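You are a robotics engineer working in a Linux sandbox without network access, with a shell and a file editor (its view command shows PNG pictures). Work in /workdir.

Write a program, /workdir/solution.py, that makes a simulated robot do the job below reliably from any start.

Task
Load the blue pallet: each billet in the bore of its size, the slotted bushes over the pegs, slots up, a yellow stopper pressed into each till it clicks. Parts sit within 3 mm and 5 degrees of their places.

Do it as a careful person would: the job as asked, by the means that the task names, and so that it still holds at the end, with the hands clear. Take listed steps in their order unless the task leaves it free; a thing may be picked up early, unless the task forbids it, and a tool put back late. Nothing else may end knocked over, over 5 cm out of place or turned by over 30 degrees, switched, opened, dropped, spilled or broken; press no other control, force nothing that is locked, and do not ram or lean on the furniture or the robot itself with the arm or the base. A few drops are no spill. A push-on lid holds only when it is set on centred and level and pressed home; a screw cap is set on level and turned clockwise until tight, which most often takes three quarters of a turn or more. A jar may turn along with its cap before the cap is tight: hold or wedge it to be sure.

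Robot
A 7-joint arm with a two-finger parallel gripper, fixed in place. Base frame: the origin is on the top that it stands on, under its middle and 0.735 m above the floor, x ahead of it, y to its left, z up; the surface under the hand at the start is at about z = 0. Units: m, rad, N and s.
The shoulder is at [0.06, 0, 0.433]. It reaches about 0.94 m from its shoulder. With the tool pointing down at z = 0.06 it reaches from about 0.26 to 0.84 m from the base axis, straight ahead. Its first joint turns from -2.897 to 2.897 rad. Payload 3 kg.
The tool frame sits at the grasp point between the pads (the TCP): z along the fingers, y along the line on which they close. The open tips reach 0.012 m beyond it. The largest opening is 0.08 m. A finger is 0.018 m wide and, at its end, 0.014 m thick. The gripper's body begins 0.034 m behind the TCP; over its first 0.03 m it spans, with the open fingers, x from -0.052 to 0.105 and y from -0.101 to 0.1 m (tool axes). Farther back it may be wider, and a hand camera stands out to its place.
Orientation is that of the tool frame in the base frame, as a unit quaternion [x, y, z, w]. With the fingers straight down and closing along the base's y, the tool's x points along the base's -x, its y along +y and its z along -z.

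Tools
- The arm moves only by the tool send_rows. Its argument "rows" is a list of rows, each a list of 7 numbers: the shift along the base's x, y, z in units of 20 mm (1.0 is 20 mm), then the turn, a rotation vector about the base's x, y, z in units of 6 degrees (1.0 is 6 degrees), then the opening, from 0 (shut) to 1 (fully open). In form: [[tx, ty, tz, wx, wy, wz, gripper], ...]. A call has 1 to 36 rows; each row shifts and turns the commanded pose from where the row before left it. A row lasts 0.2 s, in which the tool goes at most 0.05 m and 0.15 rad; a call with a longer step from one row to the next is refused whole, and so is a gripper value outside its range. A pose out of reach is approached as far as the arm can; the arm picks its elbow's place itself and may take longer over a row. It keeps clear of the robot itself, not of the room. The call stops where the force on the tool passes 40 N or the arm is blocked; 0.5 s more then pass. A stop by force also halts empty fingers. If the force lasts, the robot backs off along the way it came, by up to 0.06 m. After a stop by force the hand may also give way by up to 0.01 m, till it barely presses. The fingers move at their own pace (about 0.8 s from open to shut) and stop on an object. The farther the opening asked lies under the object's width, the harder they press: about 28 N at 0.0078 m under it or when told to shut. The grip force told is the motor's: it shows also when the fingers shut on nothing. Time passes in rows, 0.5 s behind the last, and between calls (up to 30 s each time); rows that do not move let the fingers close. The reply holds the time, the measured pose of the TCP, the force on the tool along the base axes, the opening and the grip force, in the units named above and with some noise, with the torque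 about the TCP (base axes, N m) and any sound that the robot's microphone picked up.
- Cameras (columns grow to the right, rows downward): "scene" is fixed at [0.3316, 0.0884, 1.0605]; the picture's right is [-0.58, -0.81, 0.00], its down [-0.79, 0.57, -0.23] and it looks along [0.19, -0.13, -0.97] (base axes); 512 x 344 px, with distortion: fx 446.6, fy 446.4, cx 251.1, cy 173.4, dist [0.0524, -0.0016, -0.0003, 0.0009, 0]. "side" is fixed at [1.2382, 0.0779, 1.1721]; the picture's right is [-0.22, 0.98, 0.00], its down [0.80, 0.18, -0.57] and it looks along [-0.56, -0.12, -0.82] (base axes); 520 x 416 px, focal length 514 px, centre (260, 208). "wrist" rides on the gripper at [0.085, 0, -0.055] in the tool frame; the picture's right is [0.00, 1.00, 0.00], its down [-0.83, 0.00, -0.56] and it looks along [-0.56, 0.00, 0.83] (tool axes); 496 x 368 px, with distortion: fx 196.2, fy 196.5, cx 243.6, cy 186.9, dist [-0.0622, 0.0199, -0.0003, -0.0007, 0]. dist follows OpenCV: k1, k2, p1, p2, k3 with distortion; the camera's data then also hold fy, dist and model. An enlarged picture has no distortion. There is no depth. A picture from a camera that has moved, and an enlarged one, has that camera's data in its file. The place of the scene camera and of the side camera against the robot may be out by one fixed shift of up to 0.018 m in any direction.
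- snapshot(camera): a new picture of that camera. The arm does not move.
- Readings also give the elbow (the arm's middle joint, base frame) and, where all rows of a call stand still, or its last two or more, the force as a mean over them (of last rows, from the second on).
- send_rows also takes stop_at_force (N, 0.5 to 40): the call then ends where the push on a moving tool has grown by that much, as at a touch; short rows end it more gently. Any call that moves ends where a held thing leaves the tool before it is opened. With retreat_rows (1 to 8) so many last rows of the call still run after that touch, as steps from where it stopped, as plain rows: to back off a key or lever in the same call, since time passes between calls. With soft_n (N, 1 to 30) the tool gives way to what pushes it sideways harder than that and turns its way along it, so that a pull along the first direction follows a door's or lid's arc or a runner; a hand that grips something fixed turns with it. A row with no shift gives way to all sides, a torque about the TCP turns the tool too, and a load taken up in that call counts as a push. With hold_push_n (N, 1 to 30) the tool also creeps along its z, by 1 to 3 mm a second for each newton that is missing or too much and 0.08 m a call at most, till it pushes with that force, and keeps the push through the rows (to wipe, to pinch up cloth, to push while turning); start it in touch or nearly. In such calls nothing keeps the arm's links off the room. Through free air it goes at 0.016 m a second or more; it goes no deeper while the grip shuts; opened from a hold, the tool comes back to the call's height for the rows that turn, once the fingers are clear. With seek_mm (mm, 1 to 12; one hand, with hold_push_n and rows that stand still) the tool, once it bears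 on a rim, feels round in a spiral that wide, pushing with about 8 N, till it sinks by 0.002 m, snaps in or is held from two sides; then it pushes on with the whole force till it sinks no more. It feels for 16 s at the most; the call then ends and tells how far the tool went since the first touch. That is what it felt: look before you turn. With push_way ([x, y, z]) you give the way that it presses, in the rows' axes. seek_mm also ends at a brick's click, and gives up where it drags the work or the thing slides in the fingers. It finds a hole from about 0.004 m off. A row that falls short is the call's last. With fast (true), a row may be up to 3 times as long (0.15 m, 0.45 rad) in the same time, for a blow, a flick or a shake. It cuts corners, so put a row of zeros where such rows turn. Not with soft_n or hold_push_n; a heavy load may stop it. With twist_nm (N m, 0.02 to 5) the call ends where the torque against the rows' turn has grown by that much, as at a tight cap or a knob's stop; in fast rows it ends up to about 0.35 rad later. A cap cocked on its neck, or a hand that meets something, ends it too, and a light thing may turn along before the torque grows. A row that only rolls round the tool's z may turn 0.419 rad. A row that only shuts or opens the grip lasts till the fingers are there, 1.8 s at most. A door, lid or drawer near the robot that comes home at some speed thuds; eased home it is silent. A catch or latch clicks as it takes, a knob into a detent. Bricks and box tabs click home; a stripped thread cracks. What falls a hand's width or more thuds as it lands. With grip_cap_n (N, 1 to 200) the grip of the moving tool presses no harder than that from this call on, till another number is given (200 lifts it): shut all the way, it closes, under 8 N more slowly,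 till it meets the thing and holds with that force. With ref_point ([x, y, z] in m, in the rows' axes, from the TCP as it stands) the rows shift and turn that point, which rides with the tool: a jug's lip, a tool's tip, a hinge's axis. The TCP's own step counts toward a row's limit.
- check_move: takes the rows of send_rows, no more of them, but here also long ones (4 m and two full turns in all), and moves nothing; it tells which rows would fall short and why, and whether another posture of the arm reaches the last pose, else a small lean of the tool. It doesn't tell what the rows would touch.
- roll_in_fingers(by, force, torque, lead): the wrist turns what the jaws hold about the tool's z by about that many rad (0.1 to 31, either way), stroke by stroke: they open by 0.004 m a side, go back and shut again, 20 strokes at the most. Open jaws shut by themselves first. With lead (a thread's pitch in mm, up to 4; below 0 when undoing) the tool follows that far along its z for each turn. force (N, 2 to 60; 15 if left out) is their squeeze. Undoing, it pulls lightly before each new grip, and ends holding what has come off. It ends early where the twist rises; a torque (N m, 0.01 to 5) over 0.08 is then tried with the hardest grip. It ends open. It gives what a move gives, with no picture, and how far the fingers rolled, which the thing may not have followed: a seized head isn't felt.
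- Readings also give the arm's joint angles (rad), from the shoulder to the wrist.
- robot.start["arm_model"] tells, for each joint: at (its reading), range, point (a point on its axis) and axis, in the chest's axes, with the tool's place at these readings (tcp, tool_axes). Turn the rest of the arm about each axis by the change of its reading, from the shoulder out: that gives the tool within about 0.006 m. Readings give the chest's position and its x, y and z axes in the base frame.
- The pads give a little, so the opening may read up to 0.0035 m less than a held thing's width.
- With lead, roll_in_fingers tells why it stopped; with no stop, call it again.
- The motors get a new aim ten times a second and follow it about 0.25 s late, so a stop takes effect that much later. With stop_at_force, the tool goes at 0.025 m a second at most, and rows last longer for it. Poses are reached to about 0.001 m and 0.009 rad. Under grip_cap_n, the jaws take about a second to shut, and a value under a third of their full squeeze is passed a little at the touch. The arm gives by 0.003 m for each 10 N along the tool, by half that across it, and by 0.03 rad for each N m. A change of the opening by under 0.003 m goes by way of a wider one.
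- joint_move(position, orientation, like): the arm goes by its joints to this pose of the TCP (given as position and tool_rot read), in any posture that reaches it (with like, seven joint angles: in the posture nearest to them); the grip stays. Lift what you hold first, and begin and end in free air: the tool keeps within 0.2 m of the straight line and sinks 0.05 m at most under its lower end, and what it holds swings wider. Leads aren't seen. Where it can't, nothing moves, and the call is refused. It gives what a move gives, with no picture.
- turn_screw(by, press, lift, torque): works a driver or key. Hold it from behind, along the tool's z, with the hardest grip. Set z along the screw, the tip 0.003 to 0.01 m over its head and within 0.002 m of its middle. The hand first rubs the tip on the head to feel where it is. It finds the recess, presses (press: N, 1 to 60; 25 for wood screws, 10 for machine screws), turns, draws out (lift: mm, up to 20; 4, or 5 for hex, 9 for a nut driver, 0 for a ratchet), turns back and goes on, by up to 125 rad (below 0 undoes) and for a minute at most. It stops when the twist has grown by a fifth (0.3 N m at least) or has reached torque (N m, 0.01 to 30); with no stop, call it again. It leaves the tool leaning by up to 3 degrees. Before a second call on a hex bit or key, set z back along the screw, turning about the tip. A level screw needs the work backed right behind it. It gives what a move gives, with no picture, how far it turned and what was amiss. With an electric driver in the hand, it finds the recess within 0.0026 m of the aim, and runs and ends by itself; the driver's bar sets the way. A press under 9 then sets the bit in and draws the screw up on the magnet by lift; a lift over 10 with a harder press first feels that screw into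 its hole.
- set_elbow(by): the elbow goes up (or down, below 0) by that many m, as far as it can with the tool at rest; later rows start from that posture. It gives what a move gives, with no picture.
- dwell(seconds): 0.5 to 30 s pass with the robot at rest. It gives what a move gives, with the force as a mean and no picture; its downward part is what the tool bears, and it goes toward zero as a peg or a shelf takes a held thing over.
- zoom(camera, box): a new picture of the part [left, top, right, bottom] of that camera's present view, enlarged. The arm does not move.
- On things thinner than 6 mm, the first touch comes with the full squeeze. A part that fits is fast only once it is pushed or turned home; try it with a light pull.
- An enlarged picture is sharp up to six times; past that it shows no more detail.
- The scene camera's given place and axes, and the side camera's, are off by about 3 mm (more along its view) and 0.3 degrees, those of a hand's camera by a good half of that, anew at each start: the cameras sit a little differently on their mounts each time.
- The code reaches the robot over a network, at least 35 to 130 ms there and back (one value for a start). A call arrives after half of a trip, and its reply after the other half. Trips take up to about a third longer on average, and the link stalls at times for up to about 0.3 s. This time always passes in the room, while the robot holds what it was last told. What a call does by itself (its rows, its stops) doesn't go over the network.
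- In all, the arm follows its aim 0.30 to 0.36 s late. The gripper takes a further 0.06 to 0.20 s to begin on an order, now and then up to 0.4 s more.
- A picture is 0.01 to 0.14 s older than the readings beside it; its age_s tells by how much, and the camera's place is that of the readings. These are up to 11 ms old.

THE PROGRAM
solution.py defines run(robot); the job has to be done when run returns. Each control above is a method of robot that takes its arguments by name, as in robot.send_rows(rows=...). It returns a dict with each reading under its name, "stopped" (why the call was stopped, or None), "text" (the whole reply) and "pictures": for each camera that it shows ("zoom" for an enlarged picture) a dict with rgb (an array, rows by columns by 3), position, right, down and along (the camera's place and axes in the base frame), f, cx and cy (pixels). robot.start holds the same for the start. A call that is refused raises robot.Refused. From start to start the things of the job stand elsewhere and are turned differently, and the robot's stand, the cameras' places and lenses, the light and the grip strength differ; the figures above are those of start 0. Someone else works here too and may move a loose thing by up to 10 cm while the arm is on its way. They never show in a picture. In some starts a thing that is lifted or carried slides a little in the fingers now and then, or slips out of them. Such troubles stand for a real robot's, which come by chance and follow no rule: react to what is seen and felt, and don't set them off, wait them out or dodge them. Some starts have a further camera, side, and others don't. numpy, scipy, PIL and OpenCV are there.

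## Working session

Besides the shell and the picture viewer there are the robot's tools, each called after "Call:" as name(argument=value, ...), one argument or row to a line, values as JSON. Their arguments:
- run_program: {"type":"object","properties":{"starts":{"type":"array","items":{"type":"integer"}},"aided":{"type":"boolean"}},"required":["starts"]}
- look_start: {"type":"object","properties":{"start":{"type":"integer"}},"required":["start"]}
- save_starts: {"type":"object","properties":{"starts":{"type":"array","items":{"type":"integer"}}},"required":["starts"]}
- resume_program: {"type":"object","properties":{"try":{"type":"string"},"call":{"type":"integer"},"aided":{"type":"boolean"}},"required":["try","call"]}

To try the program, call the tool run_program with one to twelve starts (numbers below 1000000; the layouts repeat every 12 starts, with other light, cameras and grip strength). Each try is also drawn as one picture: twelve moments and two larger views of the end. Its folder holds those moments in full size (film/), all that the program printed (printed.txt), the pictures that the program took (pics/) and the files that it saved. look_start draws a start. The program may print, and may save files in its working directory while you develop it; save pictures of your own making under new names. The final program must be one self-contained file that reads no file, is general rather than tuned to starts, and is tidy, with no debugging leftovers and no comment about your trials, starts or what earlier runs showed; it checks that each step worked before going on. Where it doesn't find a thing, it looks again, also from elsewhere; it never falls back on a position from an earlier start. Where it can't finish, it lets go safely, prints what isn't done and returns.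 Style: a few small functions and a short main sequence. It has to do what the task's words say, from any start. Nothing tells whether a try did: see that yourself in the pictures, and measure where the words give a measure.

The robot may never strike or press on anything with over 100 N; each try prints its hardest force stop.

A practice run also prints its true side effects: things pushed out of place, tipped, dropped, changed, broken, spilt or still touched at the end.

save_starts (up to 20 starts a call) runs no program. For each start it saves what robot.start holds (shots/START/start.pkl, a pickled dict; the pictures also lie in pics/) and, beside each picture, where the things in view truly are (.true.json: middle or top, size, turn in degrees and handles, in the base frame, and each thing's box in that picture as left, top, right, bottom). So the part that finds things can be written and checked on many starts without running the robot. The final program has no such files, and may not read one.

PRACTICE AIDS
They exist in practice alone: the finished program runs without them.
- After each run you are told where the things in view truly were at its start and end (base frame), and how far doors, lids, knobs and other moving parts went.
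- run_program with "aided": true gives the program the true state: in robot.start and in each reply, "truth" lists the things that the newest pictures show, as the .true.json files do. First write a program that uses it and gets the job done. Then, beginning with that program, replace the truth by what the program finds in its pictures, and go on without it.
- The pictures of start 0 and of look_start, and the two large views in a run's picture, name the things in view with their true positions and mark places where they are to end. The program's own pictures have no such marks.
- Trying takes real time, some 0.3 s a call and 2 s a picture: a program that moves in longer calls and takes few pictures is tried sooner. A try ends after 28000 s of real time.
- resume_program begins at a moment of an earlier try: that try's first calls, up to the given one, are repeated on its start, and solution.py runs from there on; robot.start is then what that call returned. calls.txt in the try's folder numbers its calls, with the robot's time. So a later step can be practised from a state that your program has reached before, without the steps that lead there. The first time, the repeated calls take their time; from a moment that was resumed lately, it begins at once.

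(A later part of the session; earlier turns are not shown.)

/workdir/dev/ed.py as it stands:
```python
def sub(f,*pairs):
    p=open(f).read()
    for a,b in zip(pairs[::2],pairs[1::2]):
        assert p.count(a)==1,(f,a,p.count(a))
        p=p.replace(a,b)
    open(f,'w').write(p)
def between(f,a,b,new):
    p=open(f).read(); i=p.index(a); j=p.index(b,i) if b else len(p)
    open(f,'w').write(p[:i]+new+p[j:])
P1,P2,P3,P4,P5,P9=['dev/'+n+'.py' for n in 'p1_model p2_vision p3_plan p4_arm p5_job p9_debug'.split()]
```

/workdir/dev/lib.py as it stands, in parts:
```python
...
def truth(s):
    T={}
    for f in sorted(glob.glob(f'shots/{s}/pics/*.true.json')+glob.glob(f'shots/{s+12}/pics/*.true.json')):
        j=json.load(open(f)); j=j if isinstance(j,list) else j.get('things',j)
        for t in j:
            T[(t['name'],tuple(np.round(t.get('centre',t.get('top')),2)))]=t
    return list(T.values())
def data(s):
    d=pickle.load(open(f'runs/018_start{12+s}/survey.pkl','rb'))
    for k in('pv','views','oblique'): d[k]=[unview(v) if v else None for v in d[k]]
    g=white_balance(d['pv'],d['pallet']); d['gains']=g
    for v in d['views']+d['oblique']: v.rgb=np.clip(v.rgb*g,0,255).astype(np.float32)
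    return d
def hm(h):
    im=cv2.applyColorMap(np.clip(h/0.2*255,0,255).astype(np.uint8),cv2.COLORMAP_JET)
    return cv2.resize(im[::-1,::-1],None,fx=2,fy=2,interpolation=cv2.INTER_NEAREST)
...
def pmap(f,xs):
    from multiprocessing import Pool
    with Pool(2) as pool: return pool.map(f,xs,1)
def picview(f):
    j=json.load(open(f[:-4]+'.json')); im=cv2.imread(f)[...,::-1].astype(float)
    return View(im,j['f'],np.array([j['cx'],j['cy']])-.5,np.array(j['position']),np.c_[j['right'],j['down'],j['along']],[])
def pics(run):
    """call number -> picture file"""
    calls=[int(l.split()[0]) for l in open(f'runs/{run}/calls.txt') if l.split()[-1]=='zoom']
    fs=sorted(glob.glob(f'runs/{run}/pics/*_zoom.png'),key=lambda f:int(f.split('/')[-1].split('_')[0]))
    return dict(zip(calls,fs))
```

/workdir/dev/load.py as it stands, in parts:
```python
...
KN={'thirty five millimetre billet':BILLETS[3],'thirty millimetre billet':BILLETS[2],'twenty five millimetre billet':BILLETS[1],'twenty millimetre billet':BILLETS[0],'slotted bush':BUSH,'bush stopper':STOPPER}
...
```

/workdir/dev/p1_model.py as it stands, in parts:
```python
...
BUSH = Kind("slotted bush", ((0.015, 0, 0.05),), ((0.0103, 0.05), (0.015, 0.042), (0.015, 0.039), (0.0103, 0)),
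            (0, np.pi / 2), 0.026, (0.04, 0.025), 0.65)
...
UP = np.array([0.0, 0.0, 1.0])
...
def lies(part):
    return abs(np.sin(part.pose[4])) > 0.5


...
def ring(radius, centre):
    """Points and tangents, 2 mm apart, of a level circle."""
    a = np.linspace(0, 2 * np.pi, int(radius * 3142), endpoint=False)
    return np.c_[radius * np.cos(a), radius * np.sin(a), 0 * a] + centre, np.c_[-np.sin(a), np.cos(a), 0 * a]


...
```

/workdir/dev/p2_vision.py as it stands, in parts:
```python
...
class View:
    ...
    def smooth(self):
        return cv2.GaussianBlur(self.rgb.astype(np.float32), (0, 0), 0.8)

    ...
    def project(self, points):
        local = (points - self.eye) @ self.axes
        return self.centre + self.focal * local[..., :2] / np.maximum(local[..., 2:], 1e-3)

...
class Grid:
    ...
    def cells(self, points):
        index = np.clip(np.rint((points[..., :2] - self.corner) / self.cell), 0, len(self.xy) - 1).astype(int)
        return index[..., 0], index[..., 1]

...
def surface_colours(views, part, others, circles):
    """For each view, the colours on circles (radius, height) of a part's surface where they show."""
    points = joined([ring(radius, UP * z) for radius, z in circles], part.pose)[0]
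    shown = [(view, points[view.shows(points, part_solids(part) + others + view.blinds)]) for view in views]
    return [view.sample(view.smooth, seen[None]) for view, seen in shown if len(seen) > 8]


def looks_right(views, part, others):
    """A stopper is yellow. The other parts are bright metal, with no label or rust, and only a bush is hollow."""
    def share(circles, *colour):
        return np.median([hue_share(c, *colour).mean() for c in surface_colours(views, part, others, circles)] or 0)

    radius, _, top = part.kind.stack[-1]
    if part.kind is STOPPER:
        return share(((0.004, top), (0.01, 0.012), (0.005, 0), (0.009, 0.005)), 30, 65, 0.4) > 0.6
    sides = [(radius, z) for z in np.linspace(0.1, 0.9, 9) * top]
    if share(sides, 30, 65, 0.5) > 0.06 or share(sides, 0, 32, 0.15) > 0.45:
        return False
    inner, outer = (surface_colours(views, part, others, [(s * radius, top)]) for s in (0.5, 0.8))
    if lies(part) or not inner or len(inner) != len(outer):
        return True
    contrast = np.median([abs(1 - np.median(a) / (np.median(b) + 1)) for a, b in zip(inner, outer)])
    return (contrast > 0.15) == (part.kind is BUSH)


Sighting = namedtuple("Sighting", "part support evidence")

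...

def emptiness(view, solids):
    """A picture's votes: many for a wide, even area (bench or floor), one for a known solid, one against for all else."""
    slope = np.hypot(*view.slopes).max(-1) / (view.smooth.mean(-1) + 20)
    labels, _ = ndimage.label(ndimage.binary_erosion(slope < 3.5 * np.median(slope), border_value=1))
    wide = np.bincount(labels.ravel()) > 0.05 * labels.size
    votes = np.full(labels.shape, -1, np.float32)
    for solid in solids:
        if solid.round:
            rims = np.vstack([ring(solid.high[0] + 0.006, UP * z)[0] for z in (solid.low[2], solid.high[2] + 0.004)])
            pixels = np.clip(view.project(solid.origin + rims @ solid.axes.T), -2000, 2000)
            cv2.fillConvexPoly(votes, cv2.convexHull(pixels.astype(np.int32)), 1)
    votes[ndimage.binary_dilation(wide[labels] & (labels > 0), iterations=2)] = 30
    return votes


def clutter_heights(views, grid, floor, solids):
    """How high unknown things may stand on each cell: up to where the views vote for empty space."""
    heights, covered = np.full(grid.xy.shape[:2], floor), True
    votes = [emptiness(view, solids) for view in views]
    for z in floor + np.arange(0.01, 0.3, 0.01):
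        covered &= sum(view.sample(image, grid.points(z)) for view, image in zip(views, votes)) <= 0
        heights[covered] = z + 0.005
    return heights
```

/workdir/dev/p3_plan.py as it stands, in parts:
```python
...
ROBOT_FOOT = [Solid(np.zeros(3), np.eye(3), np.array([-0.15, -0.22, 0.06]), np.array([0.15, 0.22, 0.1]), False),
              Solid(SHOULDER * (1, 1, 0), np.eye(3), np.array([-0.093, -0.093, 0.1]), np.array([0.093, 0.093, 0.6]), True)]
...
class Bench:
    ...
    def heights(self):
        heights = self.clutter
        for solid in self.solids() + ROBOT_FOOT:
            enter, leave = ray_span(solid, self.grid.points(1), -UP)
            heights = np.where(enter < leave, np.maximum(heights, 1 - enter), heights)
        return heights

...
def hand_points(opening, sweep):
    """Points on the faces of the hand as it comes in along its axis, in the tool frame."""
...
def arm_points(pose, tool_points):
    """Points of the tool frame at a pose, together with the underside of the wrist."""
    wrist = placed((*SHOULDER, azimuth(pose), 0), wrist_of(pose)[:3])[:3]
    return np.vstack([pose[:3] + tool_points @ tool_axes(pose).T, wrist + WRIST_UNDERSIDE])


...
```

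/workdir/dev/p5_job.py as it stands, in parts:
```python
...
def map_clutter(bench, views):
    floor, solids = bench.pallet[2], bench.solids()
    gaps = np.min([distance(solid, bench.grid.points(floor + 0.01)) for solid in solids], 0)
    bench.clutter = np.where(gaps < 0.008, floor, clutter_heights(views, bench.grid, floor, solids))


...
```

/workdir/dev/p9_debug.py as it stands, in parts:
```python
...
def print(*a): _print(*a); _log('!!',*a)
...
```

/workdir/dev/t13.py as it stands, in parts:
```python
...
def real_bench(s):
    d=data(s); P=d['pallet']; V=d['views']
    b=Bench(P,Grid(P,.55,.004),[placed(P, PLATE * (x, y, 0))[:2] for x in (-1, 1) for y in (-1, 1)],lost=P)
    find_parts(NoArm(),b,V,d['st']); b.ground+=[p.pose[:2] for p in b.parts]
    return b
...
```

View /workdir/runs/020_start29/film.png

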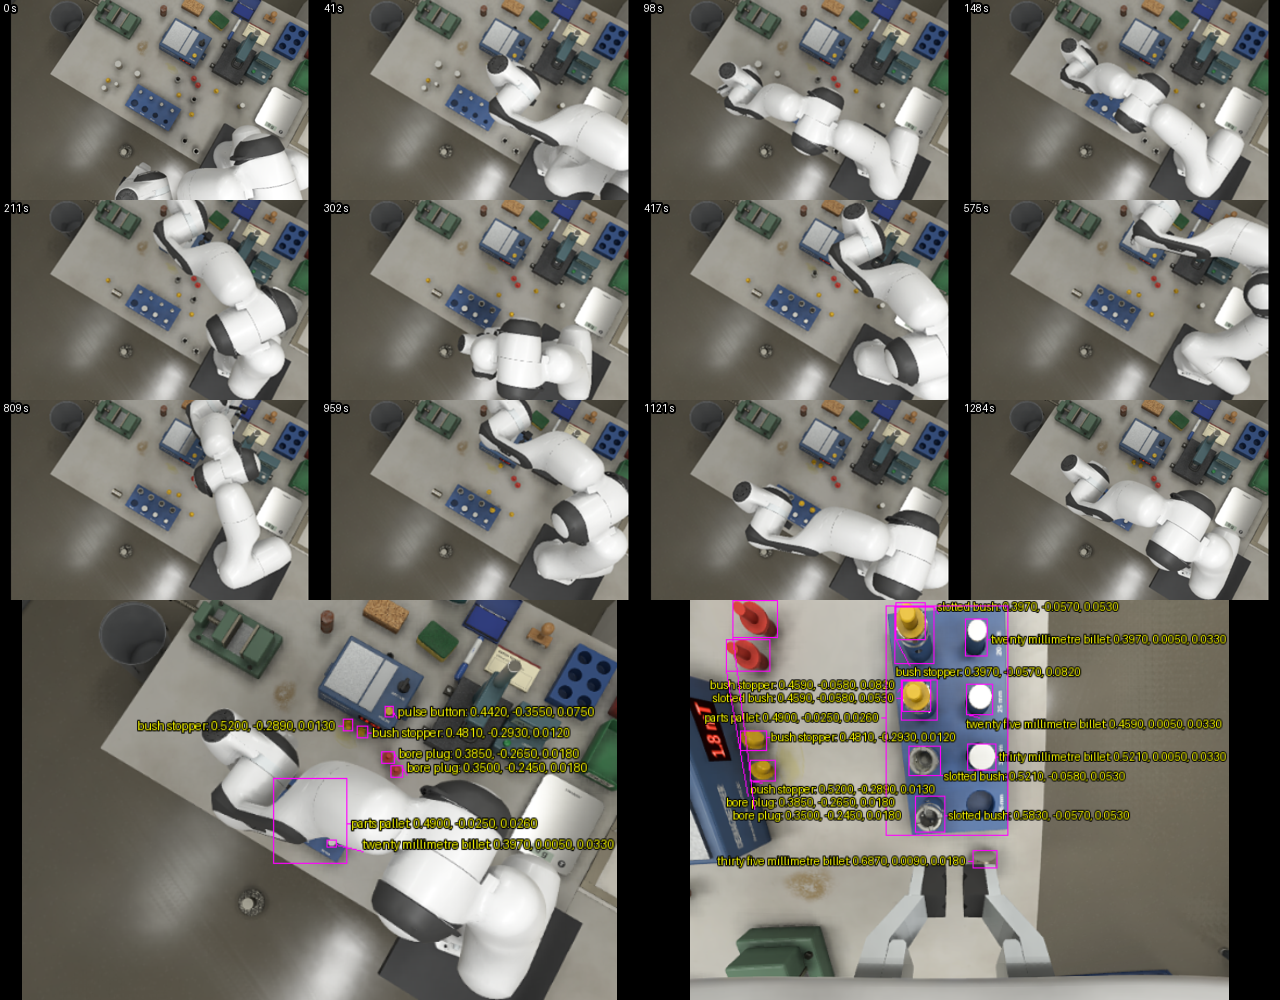

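```bash
cd /workdir; sed -n '754,764p' runs/020_start29/log.txt | cut -c1-250; cat > dev/t20.py <<'EOF'
exec(open('dev/lib.py').read())
for t in truth(5):
    if t['name'] not in KN: print({k:(np.round(v,3).tolist() if not isinstance(v,(str,dict)) else v) for k,v in t.items() if k not in('box',)})
P=pics('020_start29')
print([k for k in P if 400<k<480])
ims=[cv2.imread(P[k]) for k in (13,15,405,452)if k in P]
cv2.imwrite('dev/a.png',np.vstack([np.hstack(ims[:2]),np.hstack(ims[2:4])]))
EOF
python3 dev/t20.py; ls runs/020_start29/film; cat dev/t13.py
```

```text
== NO PLAN 35 mm billet (0.7s)
next_plan 
== stopper cost 0.94 [ 0.2533 -0.2684  0.0015 -1.7321  0.    ] grip [ 0.   0.  26.9] [ 0. 10.] [ 0.3971 -0.0571  0.0705 -1.7385  0.    ] SEAT (2.3s)
best_route ('z', [342, 311, 279, 248, 216, 185, 160, 87], 'strain 0.76') (1.1s)
  #553 t869 send 26 {} [0.2538, -0.2812, 0.0872] w 0.0304 F [0.1, 0.0, -0.3] J [-0.7, 0.4, -0.2, 2.7, 0.9, 0.3, -0.0]  
  #554 zoom [151, 119, 328, 250]
refine st [-0.8 -0.1 -0.   0.  -0. ] 0.89/50  est-true [0.5 0.5 1. ]
  #555 t872 send 8 {'soft_n': 20, 'stop_at_force': 6} [0.2522, -0.2685, 0.029] w 0.0304 F [-0.1, 0.5, 0.3] J [-0.8, 0.6, 0.0, 2.6, 1.2, 0.1, -0.3]  
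  #556 t874 send 1 {} [0.2521, -0.2685, 0.029] w 0.013 F [0.0, -0.6, -0.7] J [-0.8, 0.6, 0.0, 2.6, 1.2, 0.1, -0.3]  
best_route ('z', [48, 48, 48, 49, 49, 49, 48, 48, 52, 72, 122, 131, 131, 131, 131, 131], 'strain 0.90') (0.4s)
  #557 t879 send 21 {} [0.3973, -0.0563, 0.1321] w 0.013 F [0.0, 0.6, -0.2] J [-0.2, 0.3, 0.1, 2.8, 1.0, 0.2, 0.7]  
{'name': 'parts pallet', 'centre': [0.49, -0.025, 0.026], 'size': [0.26, 0.13, 0.052], 'yaw': -180.0, 'tilt': 0, 'foot_top_z': [0.0, 0.052]}
{'name': 'bore plug', 'centre': [0.35, -0.245, 0.018], 'size': [0.03, 0.03, 0.036], 'yaw': 90.0, 'tilt': 0, 'foot_top_z': [0.0, 0.036]}
{'name': 'bore plug', 'centre': [0.385, -0.265, 0.018], 'size': [0.03, 0.03, 0.036], 'yaw': 90.0, 'tilt': 0, 'foot_top_z': [0.0, 0.036]}
{'name': 'pulse button', 'centre': [0.442, -0.355, 0.075], 'handles': [[0.442, -0.355, 0.081]], 'moves': 'slides', 'axis': [0.0, 0.0, -1.0], 'now': -0.0, 'shut_open': [0.0, 0.004]}
[401, 403, 405, 411, 413, 415, 417, 419, 421, 423, 425, 427, 429, 431, 433, 435, 437, 439, 441, 443, 445, 452, 454, 456, 458, 460, 462, 464, 466, 468, 470, 472, 474, 476, 478]
00_0s.png
01_41s.png
02_98s.png
03_148s.png
04_211s.png
05_302s.png
06_417s.png
07_575s.png
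08_809s.png
09_959s.png
10_1121s.png
11_1284s.png
exec(open('dev/lib.py').read())
class NoArm:
    def look_from(s,*a): raise RuntimeError('needs inspection')
def real_bench(s):
    d=data(s); P=d['pallet']; V=d['views']
    b=Bench(P,Grid(P,.55,.004),[placed(P, PLATE * (x, y, 0))[:2] for x in (-1, 1) for y in (-1, 1)],lost=P)
    find_parts(NoArm(),b,V,d['st']); b.ground+=[p.pose[:2] for p in b.parts]
    return b
def one(s):
    t=time.time(); b=real_bench(s); im=hm(b.heights()); 
    T=[(KN[t['name']],np.array(t['centre'])) for t in truth(s) if t['name'] in KN]
    out=['layout %d %.0fs wrong %s'%(s,time.time()-t,[p for p in b.parts if not any(k is p.kind and np.linalg.norm(c[:2]-p.pose[:2])<.004 for k,c in T)])]
    px=lambda p:tuple((2*(len(b.grid.xy)-1-np.array(b.grid.cells(p))[::-1])).tolist())
    for seat in SEATS:
        for k in range(4):
            p=next_plan(b,seat)
            if not p: out.append(' NONE'); break
            b.parts=b.without(p.part).parts
            pose=tool_on(p.source,p.grip); part=Part(seat.kind,p.source)
            load=(part_edges(part,pose[:3])[0]-pose[:3])@tool_axes(pose)
            h=(p.seat.depth if p.seat else 0)+CLEARANCE; g=tool_on(lifted(p.target,h),p.grip)
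            r=best_route(b,backed(lifted(pose,.004),.016),g,p.grip.width,load)
            z=[int(1000*(q[2]-pose[2])) for q in r]
            if p.cost>2 or z[0]>55 or r[-1][2]-g[2]>.01 or max(z)>100: out.append(' %s %.1f/%d%s str %.2f %s'%(seat.kind.name[:2],p.cost,np.degrees(p.grip.turn[1]),'' if p.seat else 'S',max(map(strain,r)),' '.join(map(str,z))))
            for u,v in zip(r,r[1:]): cv2.line(im,px(u),px(v),(255,255,255) if u[2]-pose[2]<.03 else (0,255,255) if u[2]-pose[2]<.06 else (255,0,255),1)
            if p.seat: b.filled.append(seat); break
            b.parts.append(Part(seat.kind,p.target))
    return '\n'.join(out),im[40:-60,120:-60]
if __name__=='__main__':
    R=pmap(one,[int(a) for a in sys.argv[1:]] or range(12))
    print('\n'.join(r[0] for r in R)); tile([r[1] for r in R],min(len(R),4),'dev/a.png',1.1)Traceback (most recent call last):
  File "/workdir/dev/t20.py", line 7, in <module>
    cv2.imwrite('dev/a.png',np.vstack([np.hstack(ims[:2]),np.hstack(ims[2:4])]))
                                                          ~~~~~~~~~^^^^^^^^^^
    return _nx.concatenate(arrs, 1, dtype=dtype, casting=casting)
           ~~~~~~~~~~~~~~~^^^^^^^^^^^^^^^^^^^^^^^^^^^^^^^^^^^^^^^
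ValueError: need at least one array to concatenate
```

View /workdir/dev/a.png

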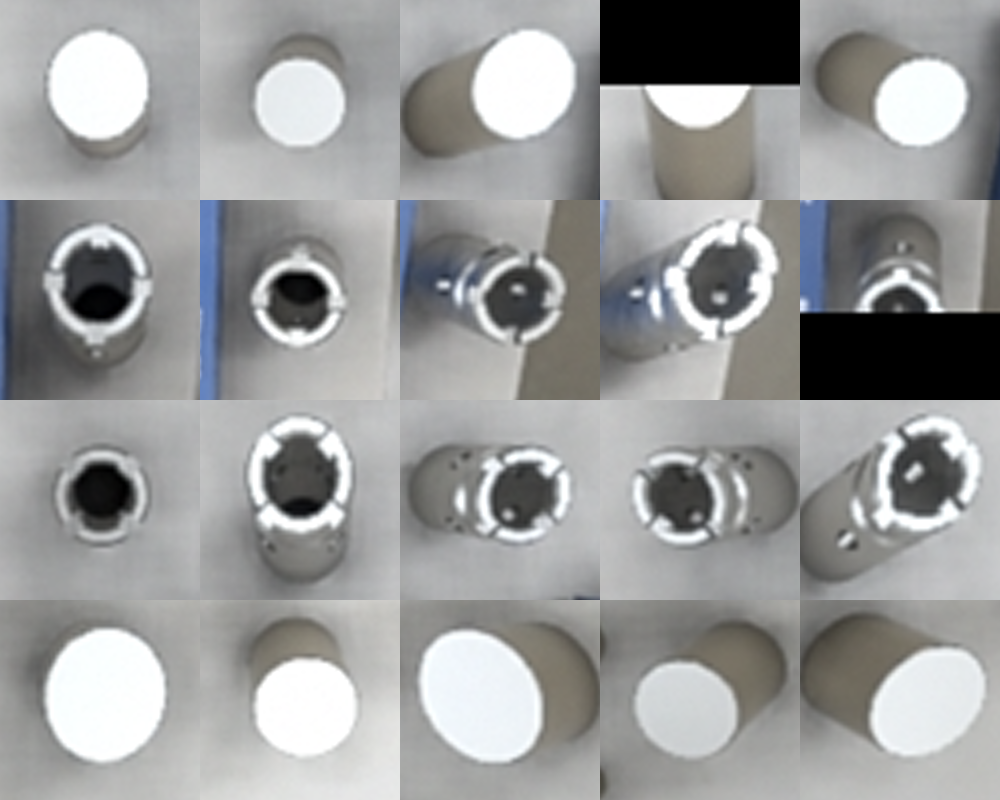

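```bash
cd /workdir; cat > dev/t20.py <<'EOF'
exec(open('dev/t13.py').read().split("if __name__")[0])
P=pics('020_start29'); print(list(P)[:24])
ks=[k for k in P if 10<k<46]
V=[picview(P[k]) for k in ks]
b=real_bench(5); h=b.heights()
im=hm(h)
pose=np.r_[0.2511,-0.2708,0.1,0.0993,0]
px=lambda p:tuple((2*(len(b.grid.xy)-1-np.array(b.grid.cells(p))[::-1])).tolist())
for p in arm_points(pose,hand_points(0.03,0))[::7]: cv2.circle(im,px(p),0,(255,255,255),-1)
S=picview(P[2]) if 2 in P else None
ims=[np.clip(V[i].rgb[...,::-1],0,255).astype(np.uint8) for i in (0,1,7)]
ims.append(cv2.resize(im[200:,200:],(496,368)))
cv2.imwrite('dev/a.png',np.vstack([np.hstack(ims[:2]),np.hstack(ims[2:4])]))
i0,j0=b.grid.cells(np.r_[0.18,-0.46]);i1,j1=b.grid.cells(np.r_[0.36,-0.3])
print(b.grid.xy[i0:i1:2,j0,0]); print(b.grid.xy[i0,j0:j1:2,1]); print((h[i0:i1:2,j0:j1:2]*100).astype(int))
EOF
OMP_NUM_THREADS=1 python3 dev/t20.py
```

```text
[2, 4, 6, 8, 10, 14, 16, 18, 20, 22, 24, 26, 28, 30, 32, 34, 36, 38, 40, 42, 44, 46, 50, 55]Traceback (most recent call last):
  File "/workdir/dev/t20.py", line 13, in <module>
    cv2.imwrite('dev/a.png',np.vstack([np.hstack(ims[:2]),np.hstack(ims[2:4])]))
                                                          ~~~~~~~~~^^^^^^^^^^
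    return _nx.concatenate(arrs, 1, dtype=dtype, casting=casting)
           ~~~~~~~~~~~~~~~^^^^^^^^^^^^^^^^^^^^^^^^^^^^^^^^^^^^^^^
ValueError: all the input array dimensions except for the concatenation axis must match exactly, but along dimension 0, the array at index 0 has size 369 and the array at index 1 has size 368
```

View /workdir/dev/a.png

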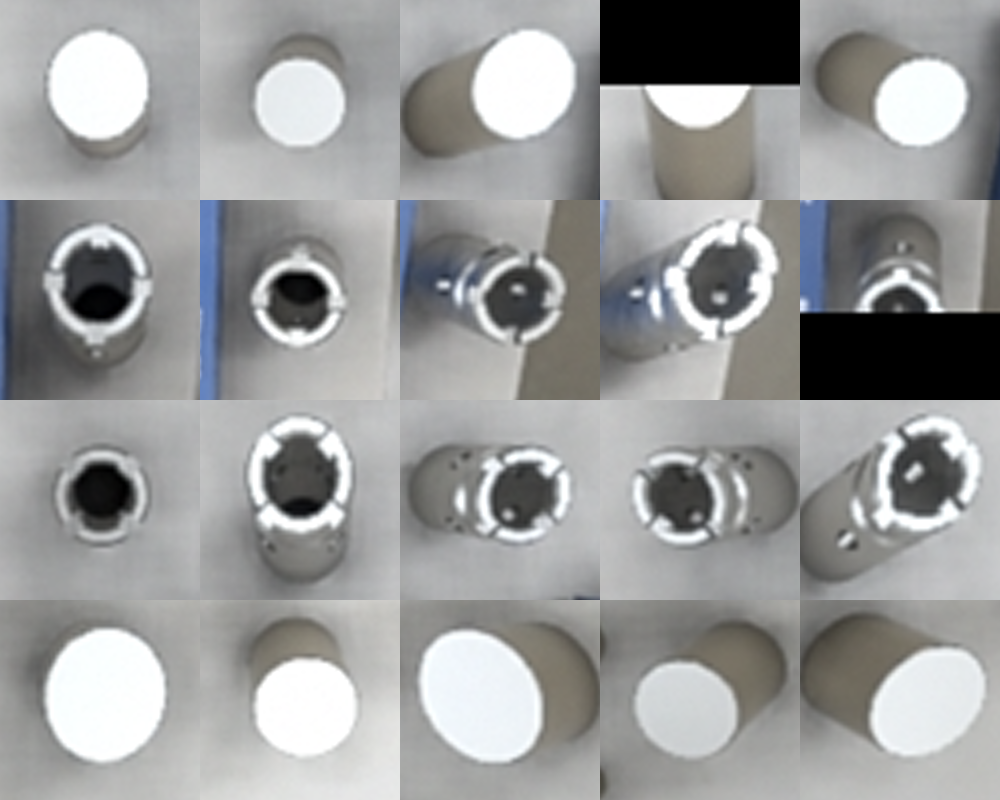

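```bash
cd /workdir; sed -i 's/ims=\[np.clip(V\[i\].rgb\[...,::-1\],0,255).astype(np.uint8) for i in (0,1,7)\]/ims=[cv2.resize(np.clip(V[i].rgb[...,::-1],0,255).astype(np.uint8),(496,368)) for i in (0,1,7)]/' dev/t20.py; OMP_NUM_THREADS=1 python3 dev/t20.py
```

```text
[2, 4, 6, 8, 10, 14, 16, 18, 20, 22, 24, 26, 28, 30, 32, 34, 36, 38, 40, 42, 44, 46, 50, 55]
[0.18  0.188 0.196 0.204 0.212 0.22  0.228 0.236 0.244 0.252 0.26  0.268 0.276 0.284 0.292 0.3   0.308 0.316 0.324 0.332 0.34  0.348 0.356]
[-0.4588 -0.4508 -0.4428 -0.4348 -0.4268 -0.4188 -0.4108 -0.4028 -0.3948 -0.3868 -0.3788 -0.3708 -0.3628 -0.3548 -0.3468 -0.3388 -0.3308 -0.3228 -0.3148
 -0.3068]
[[29 29  0  0  0  0  0  0  0  0  0  0  0  8  0  0  0  0  0  0]
 [29 29  0  0  0  0  0  0  0  0  0  0  0 13  0  0  0  0  0  0]
 [ 0  0  0  0  0  0  0  0  0  0  0  0  0  1  0  0  0  0  0  0]
 [ 0  0  0  0  0  0  0  0  0  0  0  0  0  2  0  0  0  0  0  0]
 [ 0  0  0  0  0  0  0  0  0  0  0  0  0  2  0  0  0  0  0  0]
 [ 0  0  0  0  0  0  0  0  0  0  0  0  0  1  0  0  0  0  0  0]
 [ 0  0  0  0  0  0  0  0  0  0  0  0  0  1 25  0  0  0  0  0]
 [ 0  0  0  0  0  0  0  0  0  0  0  0  0  1 26  0  0  0  0  0]
 [ 0  0  0  0  0  0  0  0  0  0  0  0  0  2 29  0  0  0  0  0]
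 [ 0  0  0  0  0  0  0  0  0  0  0  0  0  2  0  0  0  0  0  0]
 [ 0  0  0  1  0  0  0  0  0  0  0  0  0  1  0  0  0  0  0  0]
 [ 0  0  0  1  0  0  0  0  0  0  0  0  0  2  0  0  0  0  0  0]
 [ 0  0  0  0  0  0  0  1  0  0  0  0  0  1  0  0  0  0  0  0]
 [ 0  0  0  0  0  0  0  0  0  0  0  0  0  1  0  0  0  0  0  0]
 [ 0  0  0  0  0  0  0  0  0  0  0  0  0  1  0  0  0  0  0  0]
 [ 0  0  0  0  0  0  0  0  0  0  0  0  0  1  0  0  0  0  0  0]
 [ 0  0  0  0  0  0  0  0  0  0  0  0  0  2  0  0  0  0  0  0]
 [ 0  1  1  0  1  1  2  0  0  1  1  1  1  2  0  0  0  0  0  0]
 [ 3  4  4  4  4  4  4  4  4  3  4  4  4  4  1  0  0  0  0  0]
 [ 0  0  0  0  0  0  0  0  0  3  4  5  6  7  0  0  0  0  0  0]
 [ 0  0  0  0  0  0  0  0  0  2  3  4  5  2  0  0  0  0  0  0]
 [ 0  0  0  0  0  0  0  0  0  1  1  1  0  0  0  0  0  0  0  0]
 [ 0  0  0  0  0  0  0  0  0  0  0  0  0  0  0  0  0  0  0  0]]
```

View /workdir/dev/a.png

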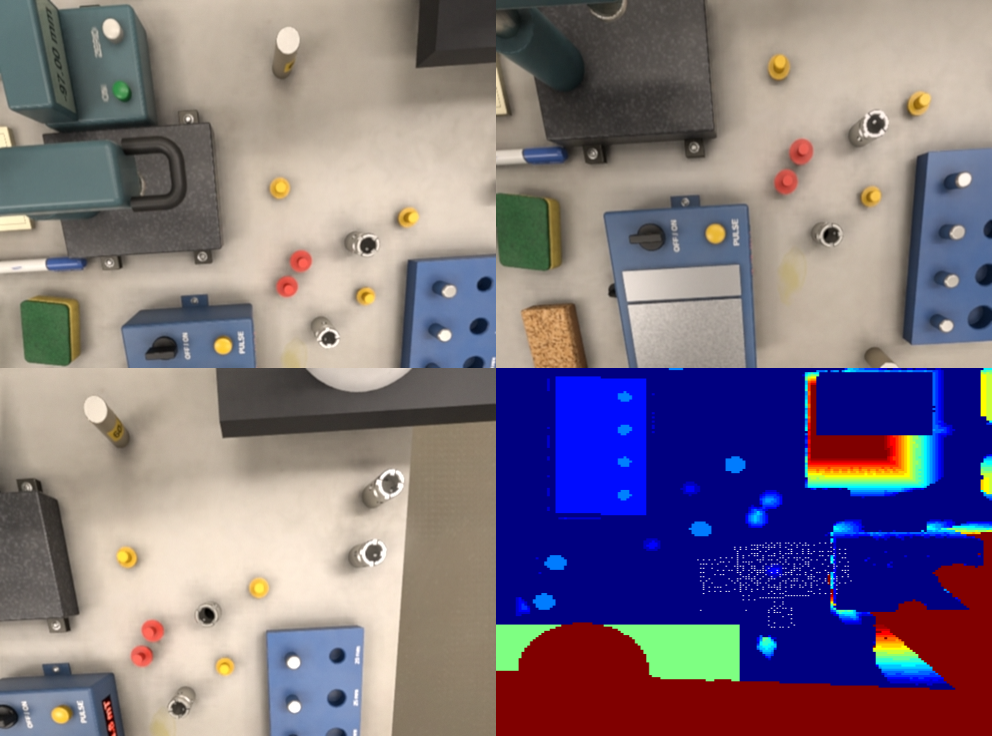

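```bash
cd /workdir; cat > dev/t21.py <<'EOF'
exec(open('dev/lib.py').read())
def areas(view):
    slope = np.hypot(*view.slopes).max(-1) / (view.smooth.mean(-1) + 20)
    labels, _ = ndimage.label(ndimage.binary_erosion(slope < 3.5 * np.median(slope), border_value=1))
    return labels,np.bincount(labels.ravel())/labels.size
def one(s):
    V=data(s)['views']; ims=[]
    for v in V[:8]:
        labels,share=areas(v); sh=np.where(labels>0,share[labels],0)
        im=v.rgb[...,::-1].copy()
        for lo,hi,c in ((.05,.1,(0,0,255)),(.1,.15,(0,160,255)),(.15,.22,(0,255,255)),(.22,2,(0,255,0))):
            m=(sh>lo)&(sh<=hi); im[m]=im[m]*.6+np.array(c)*.4
        ims.append(cv2.resize(im.astype(np.uint8),(165,122),interpolation=cv2.INTER_AREA))
    return np.hstack(ims)
cv2.imwrite('dev/a.png',np.vstack(pmap(one,range(12))[:9]))
EOF
OMP_NUM_THREADS=1 python3 dev/t21.py && echo ok
```

```text
ok
```

View /workdir/dev/a.png

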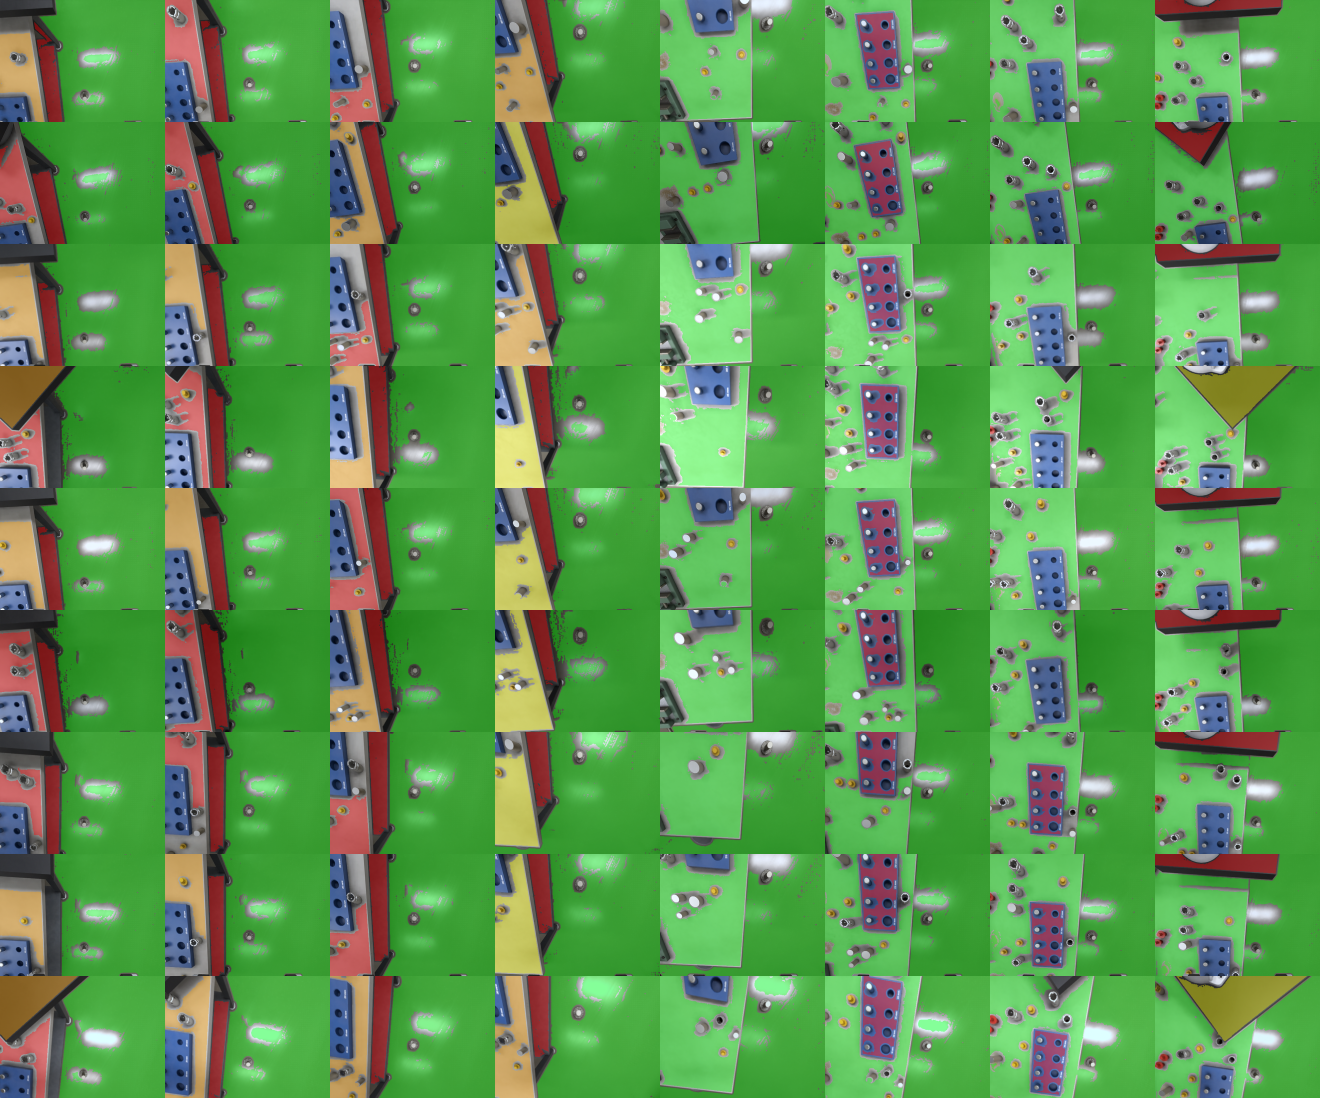

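```bash
cd /workdir; sed -i 's/for v in V\[:8\]/for v in V[8:]/; s/range(12))\[:9\]/range(12))/; s/(165,122)/(150,111)/' dev/t21.py; OMP_NUM_THREADS=1 python3 dev/t21.py && echo ok
```

```text
ok
```

View /workdir/dev/a.png

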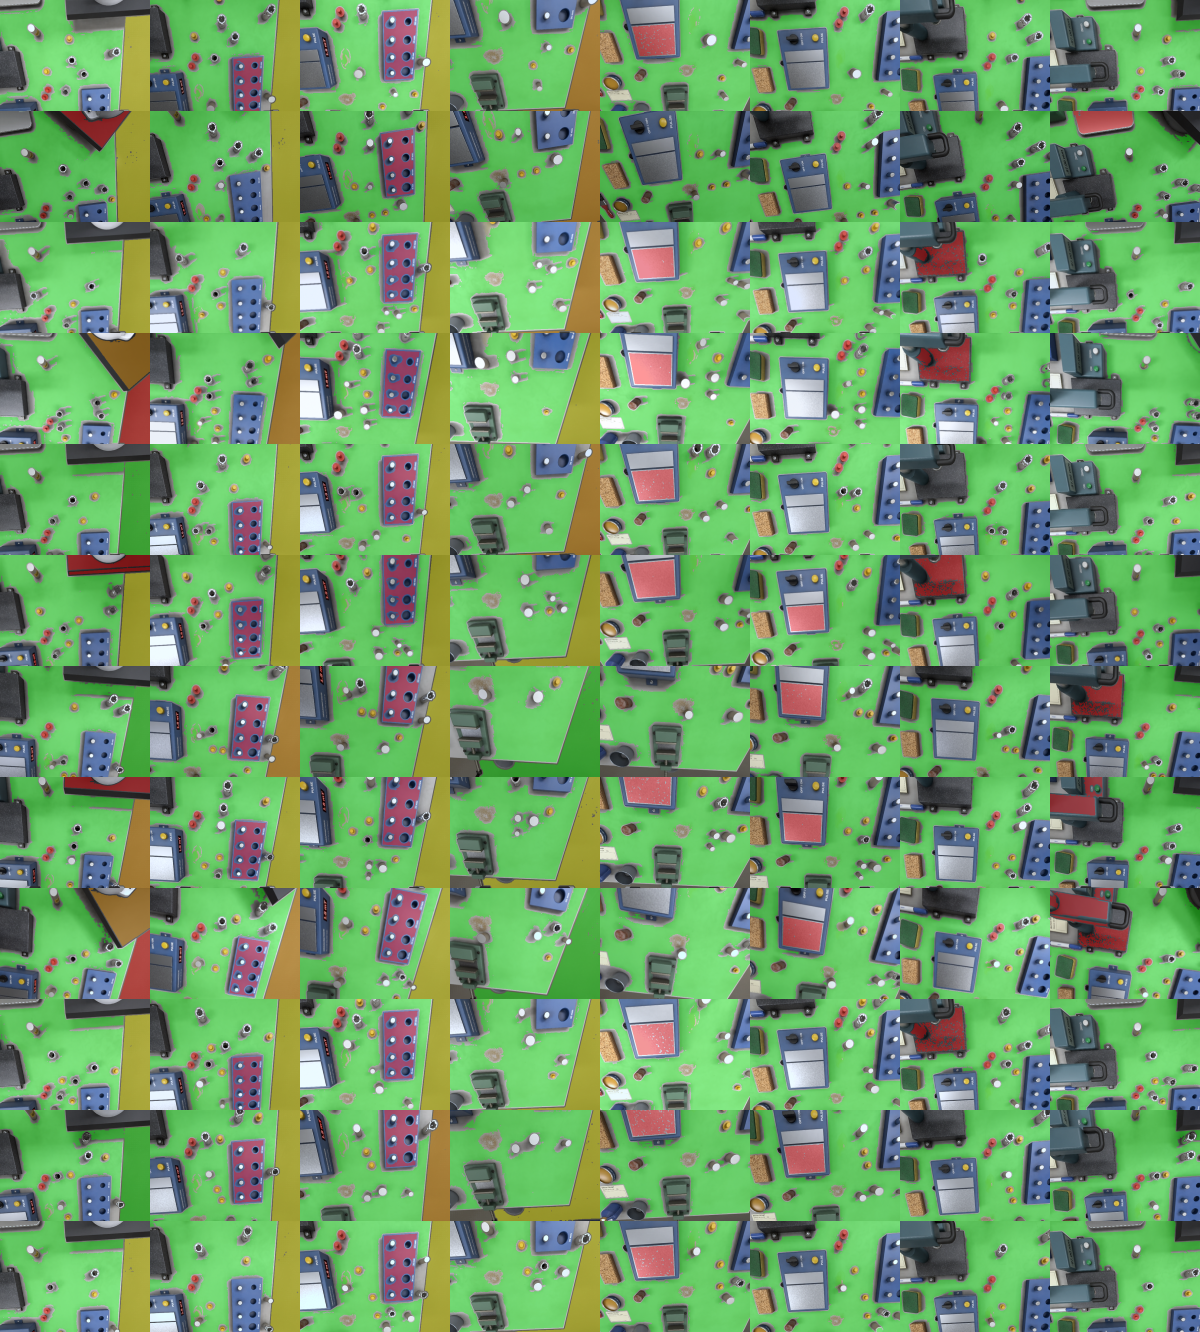

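```bash
cd /workdir; cp -r dev/p[1-5]_*.py dev/old2/; cat > /tmp/e.py <<'EOF'
exec(open('dev/ed.py').read())
between(P2,'def emptiness','def clutter_heights','''def emptiness(view, solids):
    """A picture's votes: many for a wide, even area (bench or floor), one for a known solid, one against for all else."""
    slope = np.hypot(*view.slopes).max(-1) / (view.smooth.mean(-1) + 20)
    labels, _ = ndimage.label(ndimage.binary_erosion(slope < 3.5 * np.median(slope), border_value=1))
    wide = np.bincount(labels.ravel()) > 0.14 * labels.size
    votes = np.full(labels.shape, -1, np.float32)
    for origin, axes, low, high, is_round in solids:
        corners = np.array(list(product(*zip(low, high))))
        if is_round:
            corners = np.vstack([ring(high[0] + 0.006, UP * z)[0] for z in (low[2], high[2] + 0.004)])
        pixels = np.clip(view.project(origin + corners @ axes.T), -30000, 30000)
        cv2.fillConvexPoly(votes, cv2.convexHull(pixels.astype(np.int32)), 1)
    votes[ndimage.binary_dilation(wide[labels] & (labels > 0), iterations=2)] = 30
    return votes


''')
between(P2,'    inner, outer = (surface','Sighting = ','''    tops = surface_colours(views, part, others, [(s * radius, top) for s in (0.3, 0.5, 0.6, 0.7, 0.8)])
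    if lies(part) or not tops:
        return True
    evenness = np.median([np.divide(*np.percentile(colours.mean(-1) + 1, (10, 90))) for colours in tops])
    return evenness < 0.8 if part.kind is BUSH else evenness > 0.55


''')
sub(P5,'clutter_heights(views, bench.grid, floor, solids))','clutter_heights(views, bench.grid, floor, solids + ROBOT_FOOT[:1]))')
EOF
python3 /tmp/e.py; OMP_NUM_THREADS=1 timeout 560 python3 dev/t13.py
```

```text
layout 0 7s wrong []
 25 7.0/42S str 0.90 40 40 40 40 20 20 20 20 20 20 20 20
 sl 1.1/29 str 0.93 90 90 90 90 20 20 20 20 20 20 20 20 31 31 31 31 31 31 31 31 31 31 31 31 31 27 20 20 40 52 75 75 75 75 75
 st 0.8/0 str 0.71 19 19 19 19 19 25 25 25 25 25 25 19 31 31 31 31 31 31 31 31 31 31 31 31 31 31 54 93 102 102 102 102 102
 st 0.8/0 str 0.85 19 19 19 19 19 19 19 19 31 41 41 43 93 102 102 102 102 102
 st 1.0/10 str 0.85 19 19 19 19 19 19 19 19 19 19 19 19 34 39 52 102 102 102 102 102
 st 5.0/42S str 0.69 19 19 19 19 19 19 19 19 19 29 29 29 35 35 35 35 35 35 35 35 19 19
 st 0.8/0 str 0.67 19 19 19 31 41 41 41 77 102 102 102 102 102
layout 1 7s wrong []
 30 6.3/36 str 0.83 48 59 59 41 19 19 19 19 19 19 20 20 39 52 52 75 75 75 75 52 52 52 52
 st 0.8/0 str 0.79 19 19 19 19 19 31 31 31 31 31 31 31 31 31 31 39 54 93 102 102 102 102
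 st 0.8/0 str 0.88 20 20 25 25 25 25 25 25 31 31 31 41 52 77 102 102 102 102 102
 st 0.8/0 str 0.70 19 25 25 25 25 39 93 102 102 102 102
 st 0.8/0 str 0.88 19 19 19 19 19 19 19 19 34 47 47 47 47 47 47 47 34 34 34 31 31 31 31 41 41 41 43 77 102 102 102 102 102
layout 2 7s wrong []
 35 3.6/36 str 0.91 49 49 49 39 39 19 19 19 19 19 19 19 52 52 52 52 52 52 52
 sl 2.1/36 str 0.78 25 25 25 19 19 19 19 19 19 19 19 22 22 22 22 22 22 29 31 35 35 35 52 52 75 75 75 75 75
 st 0.8/0 str 0.85 27 52 93 102 102 102 102
 st 0.9/0 str 0.80 19 19 25 25 25 25 27 43 93 102 102 102 102 102
 st 0.9/0 str 0.75 19 19 19 19 19 19 19 19 25 25 25 25 31 31 31 31 31 31 39 77 102 102 102 102 102
 st 0.9/0 str 0.67 20 20 20 20 20 25 47 52 102 102 102 102 102
layout 3 7s wrong []
 35 7.9/50S str 0.86 19 19 19 19 19 19
 st 0.8/0 str 0.73 19 31 31 31 52 102 102 102 102 102
 st 0.9/0 str 0.61 19 31 47 52 77 102 102 102 102 102
 st 2.7/20 str 0.94 19 19 19 19 19 19 23 43 52 82 93 93 93 102 102 102 102 102
 st 5.8/42S str 0.83 19 19 19 39 39 39 30 29 29 24 24 24 24 31 31 23 23 23 19 19 19 19 19 19 19 19 19 19 19 19 19 19 30 30 39 39 30 24 34 34 34 19
 st 0.8/0 str 0.82 25 25 25 43 93 102 102 102 102
layout 4 8s wrong []
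 35 3.6/36 str 0.92 19 19 19 19 19 19 19 19 19 19 19 19 52 52 52 52 52 52 52
 st 0.8/0 str 0.70 31 31 31 31 31 31 31 42 77 102 102 102 102 102
 st 0.8/0 str 0.66 20 20 20 20 20 25 25 25 25 25 25 25 25 31 31 31 31 31 31 41 54 93 102 102 102 102 102
 st 0.9/10 str 0.74 19 19 19 19 19 22 22 26 29 29 29 26 26 31 34 34 34 39 76 102 102 102 102 102
 st 4.1/29S str 0.78 19 19 19 19 19 19 19 19 21 21 25 27 27 27 27 24 24 24 24 24 24 21 19
 st 0.8/0 str 0.63 19 31 41 41 41 77 102 102 102 102 102
layout 5 8s wrong []
 sl 5.3/42S str 0.84 20 40 40 40 20 20 20 20 20 20 20 20 20 22 39 39 39 39 39 49 49 49 49 49 49 39 39 39 24 20 20 20 20 20 20 40 40 40 40 40 40 20 20
 st 0.8/0 str 0.81 20 20 20 25 25 25 20 20 20 31 31 31 31 31 31 31 31 31 31 31 31 40 54 93 102 102 102 102 102
 st 0.9/0 str 0.80 19 25 25 52 102 102 102 102 102
 st 1.0/0 str 0.89 20 20 20 20 20 20 20 20 20 20 20 20 25 28 41 41 41 43 93 102 102 102 102 102
 st 1.2/20 str 0.70 19 19 19 19 25 25 26 33 33 33 33 33 39 44 44 49 52 52 49 44 77 102 102 102 102 102
layout 6 8s wrong []
 20 0.8/10 str 0.83 63 63 39 34 36 36 36 19 19 19 19 39 52 52 52 52 52 52 52 52 52 52
 30 4.5/0 str 0.70 120 120 120 82 47 36 20 20 20 20 20 20 40 52 52 52 52 52 52 52 52 52 52
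 sl 2.2/29 str 0.97 79 79 79 79 41 41 41 41 41 41 41 41 31 31 31 31 31 31 31 27 20 19 39 52 75 75 75 75 75 75
 sl 10.1/42S str 1.06 130 130 130 130 55 55 55 55 55 55 39 39 39 39 39 39 39 39 39 39 20
 st 0.9/10 str 0.90 19 19 19 19 19 19 19 19 19 27 49 49 49 49 49 40 34 34 34 34 34 34 39 77 102 102 102 102 102
 st 0.9/0 str 0.78 19 31 31 31 39 54 102 102 102 102 102
 st 1.4/20 str 0.90 19 19 19 39 52 102 102 102 102 102
 st 4.6/36S str 0.79 19 63 63 63 63 63 63 63 63 63 63 63 63 55 47 47 47 47 34 26 19 19 19 19 19 19 19 19 19
 st 0.8/0 str 0.60 20 20 20 20 20 31 54 93 102 102 102 102 102
layout 7 8s wrong []
 sl 0.4/0 str 0.69 60 82 82 82 82 82 82 82 75 75
 st 0.8/0 str 0.83 19 19 19 27 27 27 31 31 31 54 102 102 102 102 102
 st 0.9/0 str 0.67 20 20 20 31 31 31 31 31 31 31 31 31 49 49 49 49 93 102 102 102 102 102
 st 0.9/0 str 0.68 25 39 52 102 102 102 102 102
 st 1.3/20 str 0.81 19 21 21 19 19 19 19 19 19 23 43 43 54 54 54 54 54 54 54 54 54 54 54 56 93 102 102 102 102 102
layout 8 9s wrong []
 35 8.2/20 str 0.72 194 200 200 20 20 20 20 20 20 20 20 20 40 52 52 52 52 52 52 52 52
 sl 0.6/20 str 0.71 59 59 82 82 82 82 82 82 82 82 82 82 82 75 75
 st 0.8/0 str 0.75 31 31 36 49 49 52 77 102 102 102 102 102
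 st 0.9/0 str 0.78 25 52 102 102 102 102 102
 st 1.1/10 str 0.86 19 19 19 19 19 19 19 19 19 19 19 19 19 19 19 19 34 34 39 52 52 93 102 102 102 102 102
 st 1.2/20 str 0.72 19 28 47 54 54 54 54 54 54 54 54 54 74 77 102 102 102 102 102
layout 9 8s wrong []
 st 0.8/0 str 0.90 19 19 19 19 19 25 43 77 102 102 102 102 102
 st 0.9/10 str 0.78 19 19 19 19 19 19 19 19 19 19 19 19 19 19 42 50 50 50 50 77 102 102 102 102 102
 st 0.9/0 str 0.73 19 19 19 19 19 34 47 93 102 102 102 102 102
 st 2.2/20 str 0.91 19 19 19 19 19 19 19 19 35 43 43 52 102 102 102 102 102
layout 10 8s wrong []
 sl 6.9/58S str 0.85 49 49 49 49 48 49 51 51 51 51 51 51 51 51 51 51 51 51 51 39 39 49 49 49 49 49 49 36 19 19
 st 0.9/10 str 0.87 28 40 40 40 40 40 40 34 34 34 34 52 93 102 102 102 102 102
 st 0.8/0 str 0.76 25 31 31 41 52 102 102 102 102 102
 st 1.2/20 str 0.71 19 19 19 19 19 19 19 19 19 23 43 93 102 102 102 102 102
 st 4.5/36S str 0.89 63 63 63 63 63 76 76 76 76 76 70 70 63 63 63 63 63 63 63 63 63 50 47 47 47 43 30 22 20
 st 0.8/0 str 0.60 19 19 19 41 77 102 102 102 102 102
layout 11 8s wrong []
 st 0.8/0 str 0.72 19 31 31 31 42 77 102 102 102 102 102
 st 0.8/0 str 0.66 19 19 19 36 49 49 49 49 49 36 31 31 31 54 93 102 102 102 102 102
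 st 0.9/0 str 0.58 19 19 19 25 43 93 102 102 102 102 102
 st 1.1/20 str 0.67 19 19 19 19 19 19 19 19 19 19 19 36 36 36 42 49 49 49 49 49 52 52 52 47 56 93 102 102 102 102 102
```

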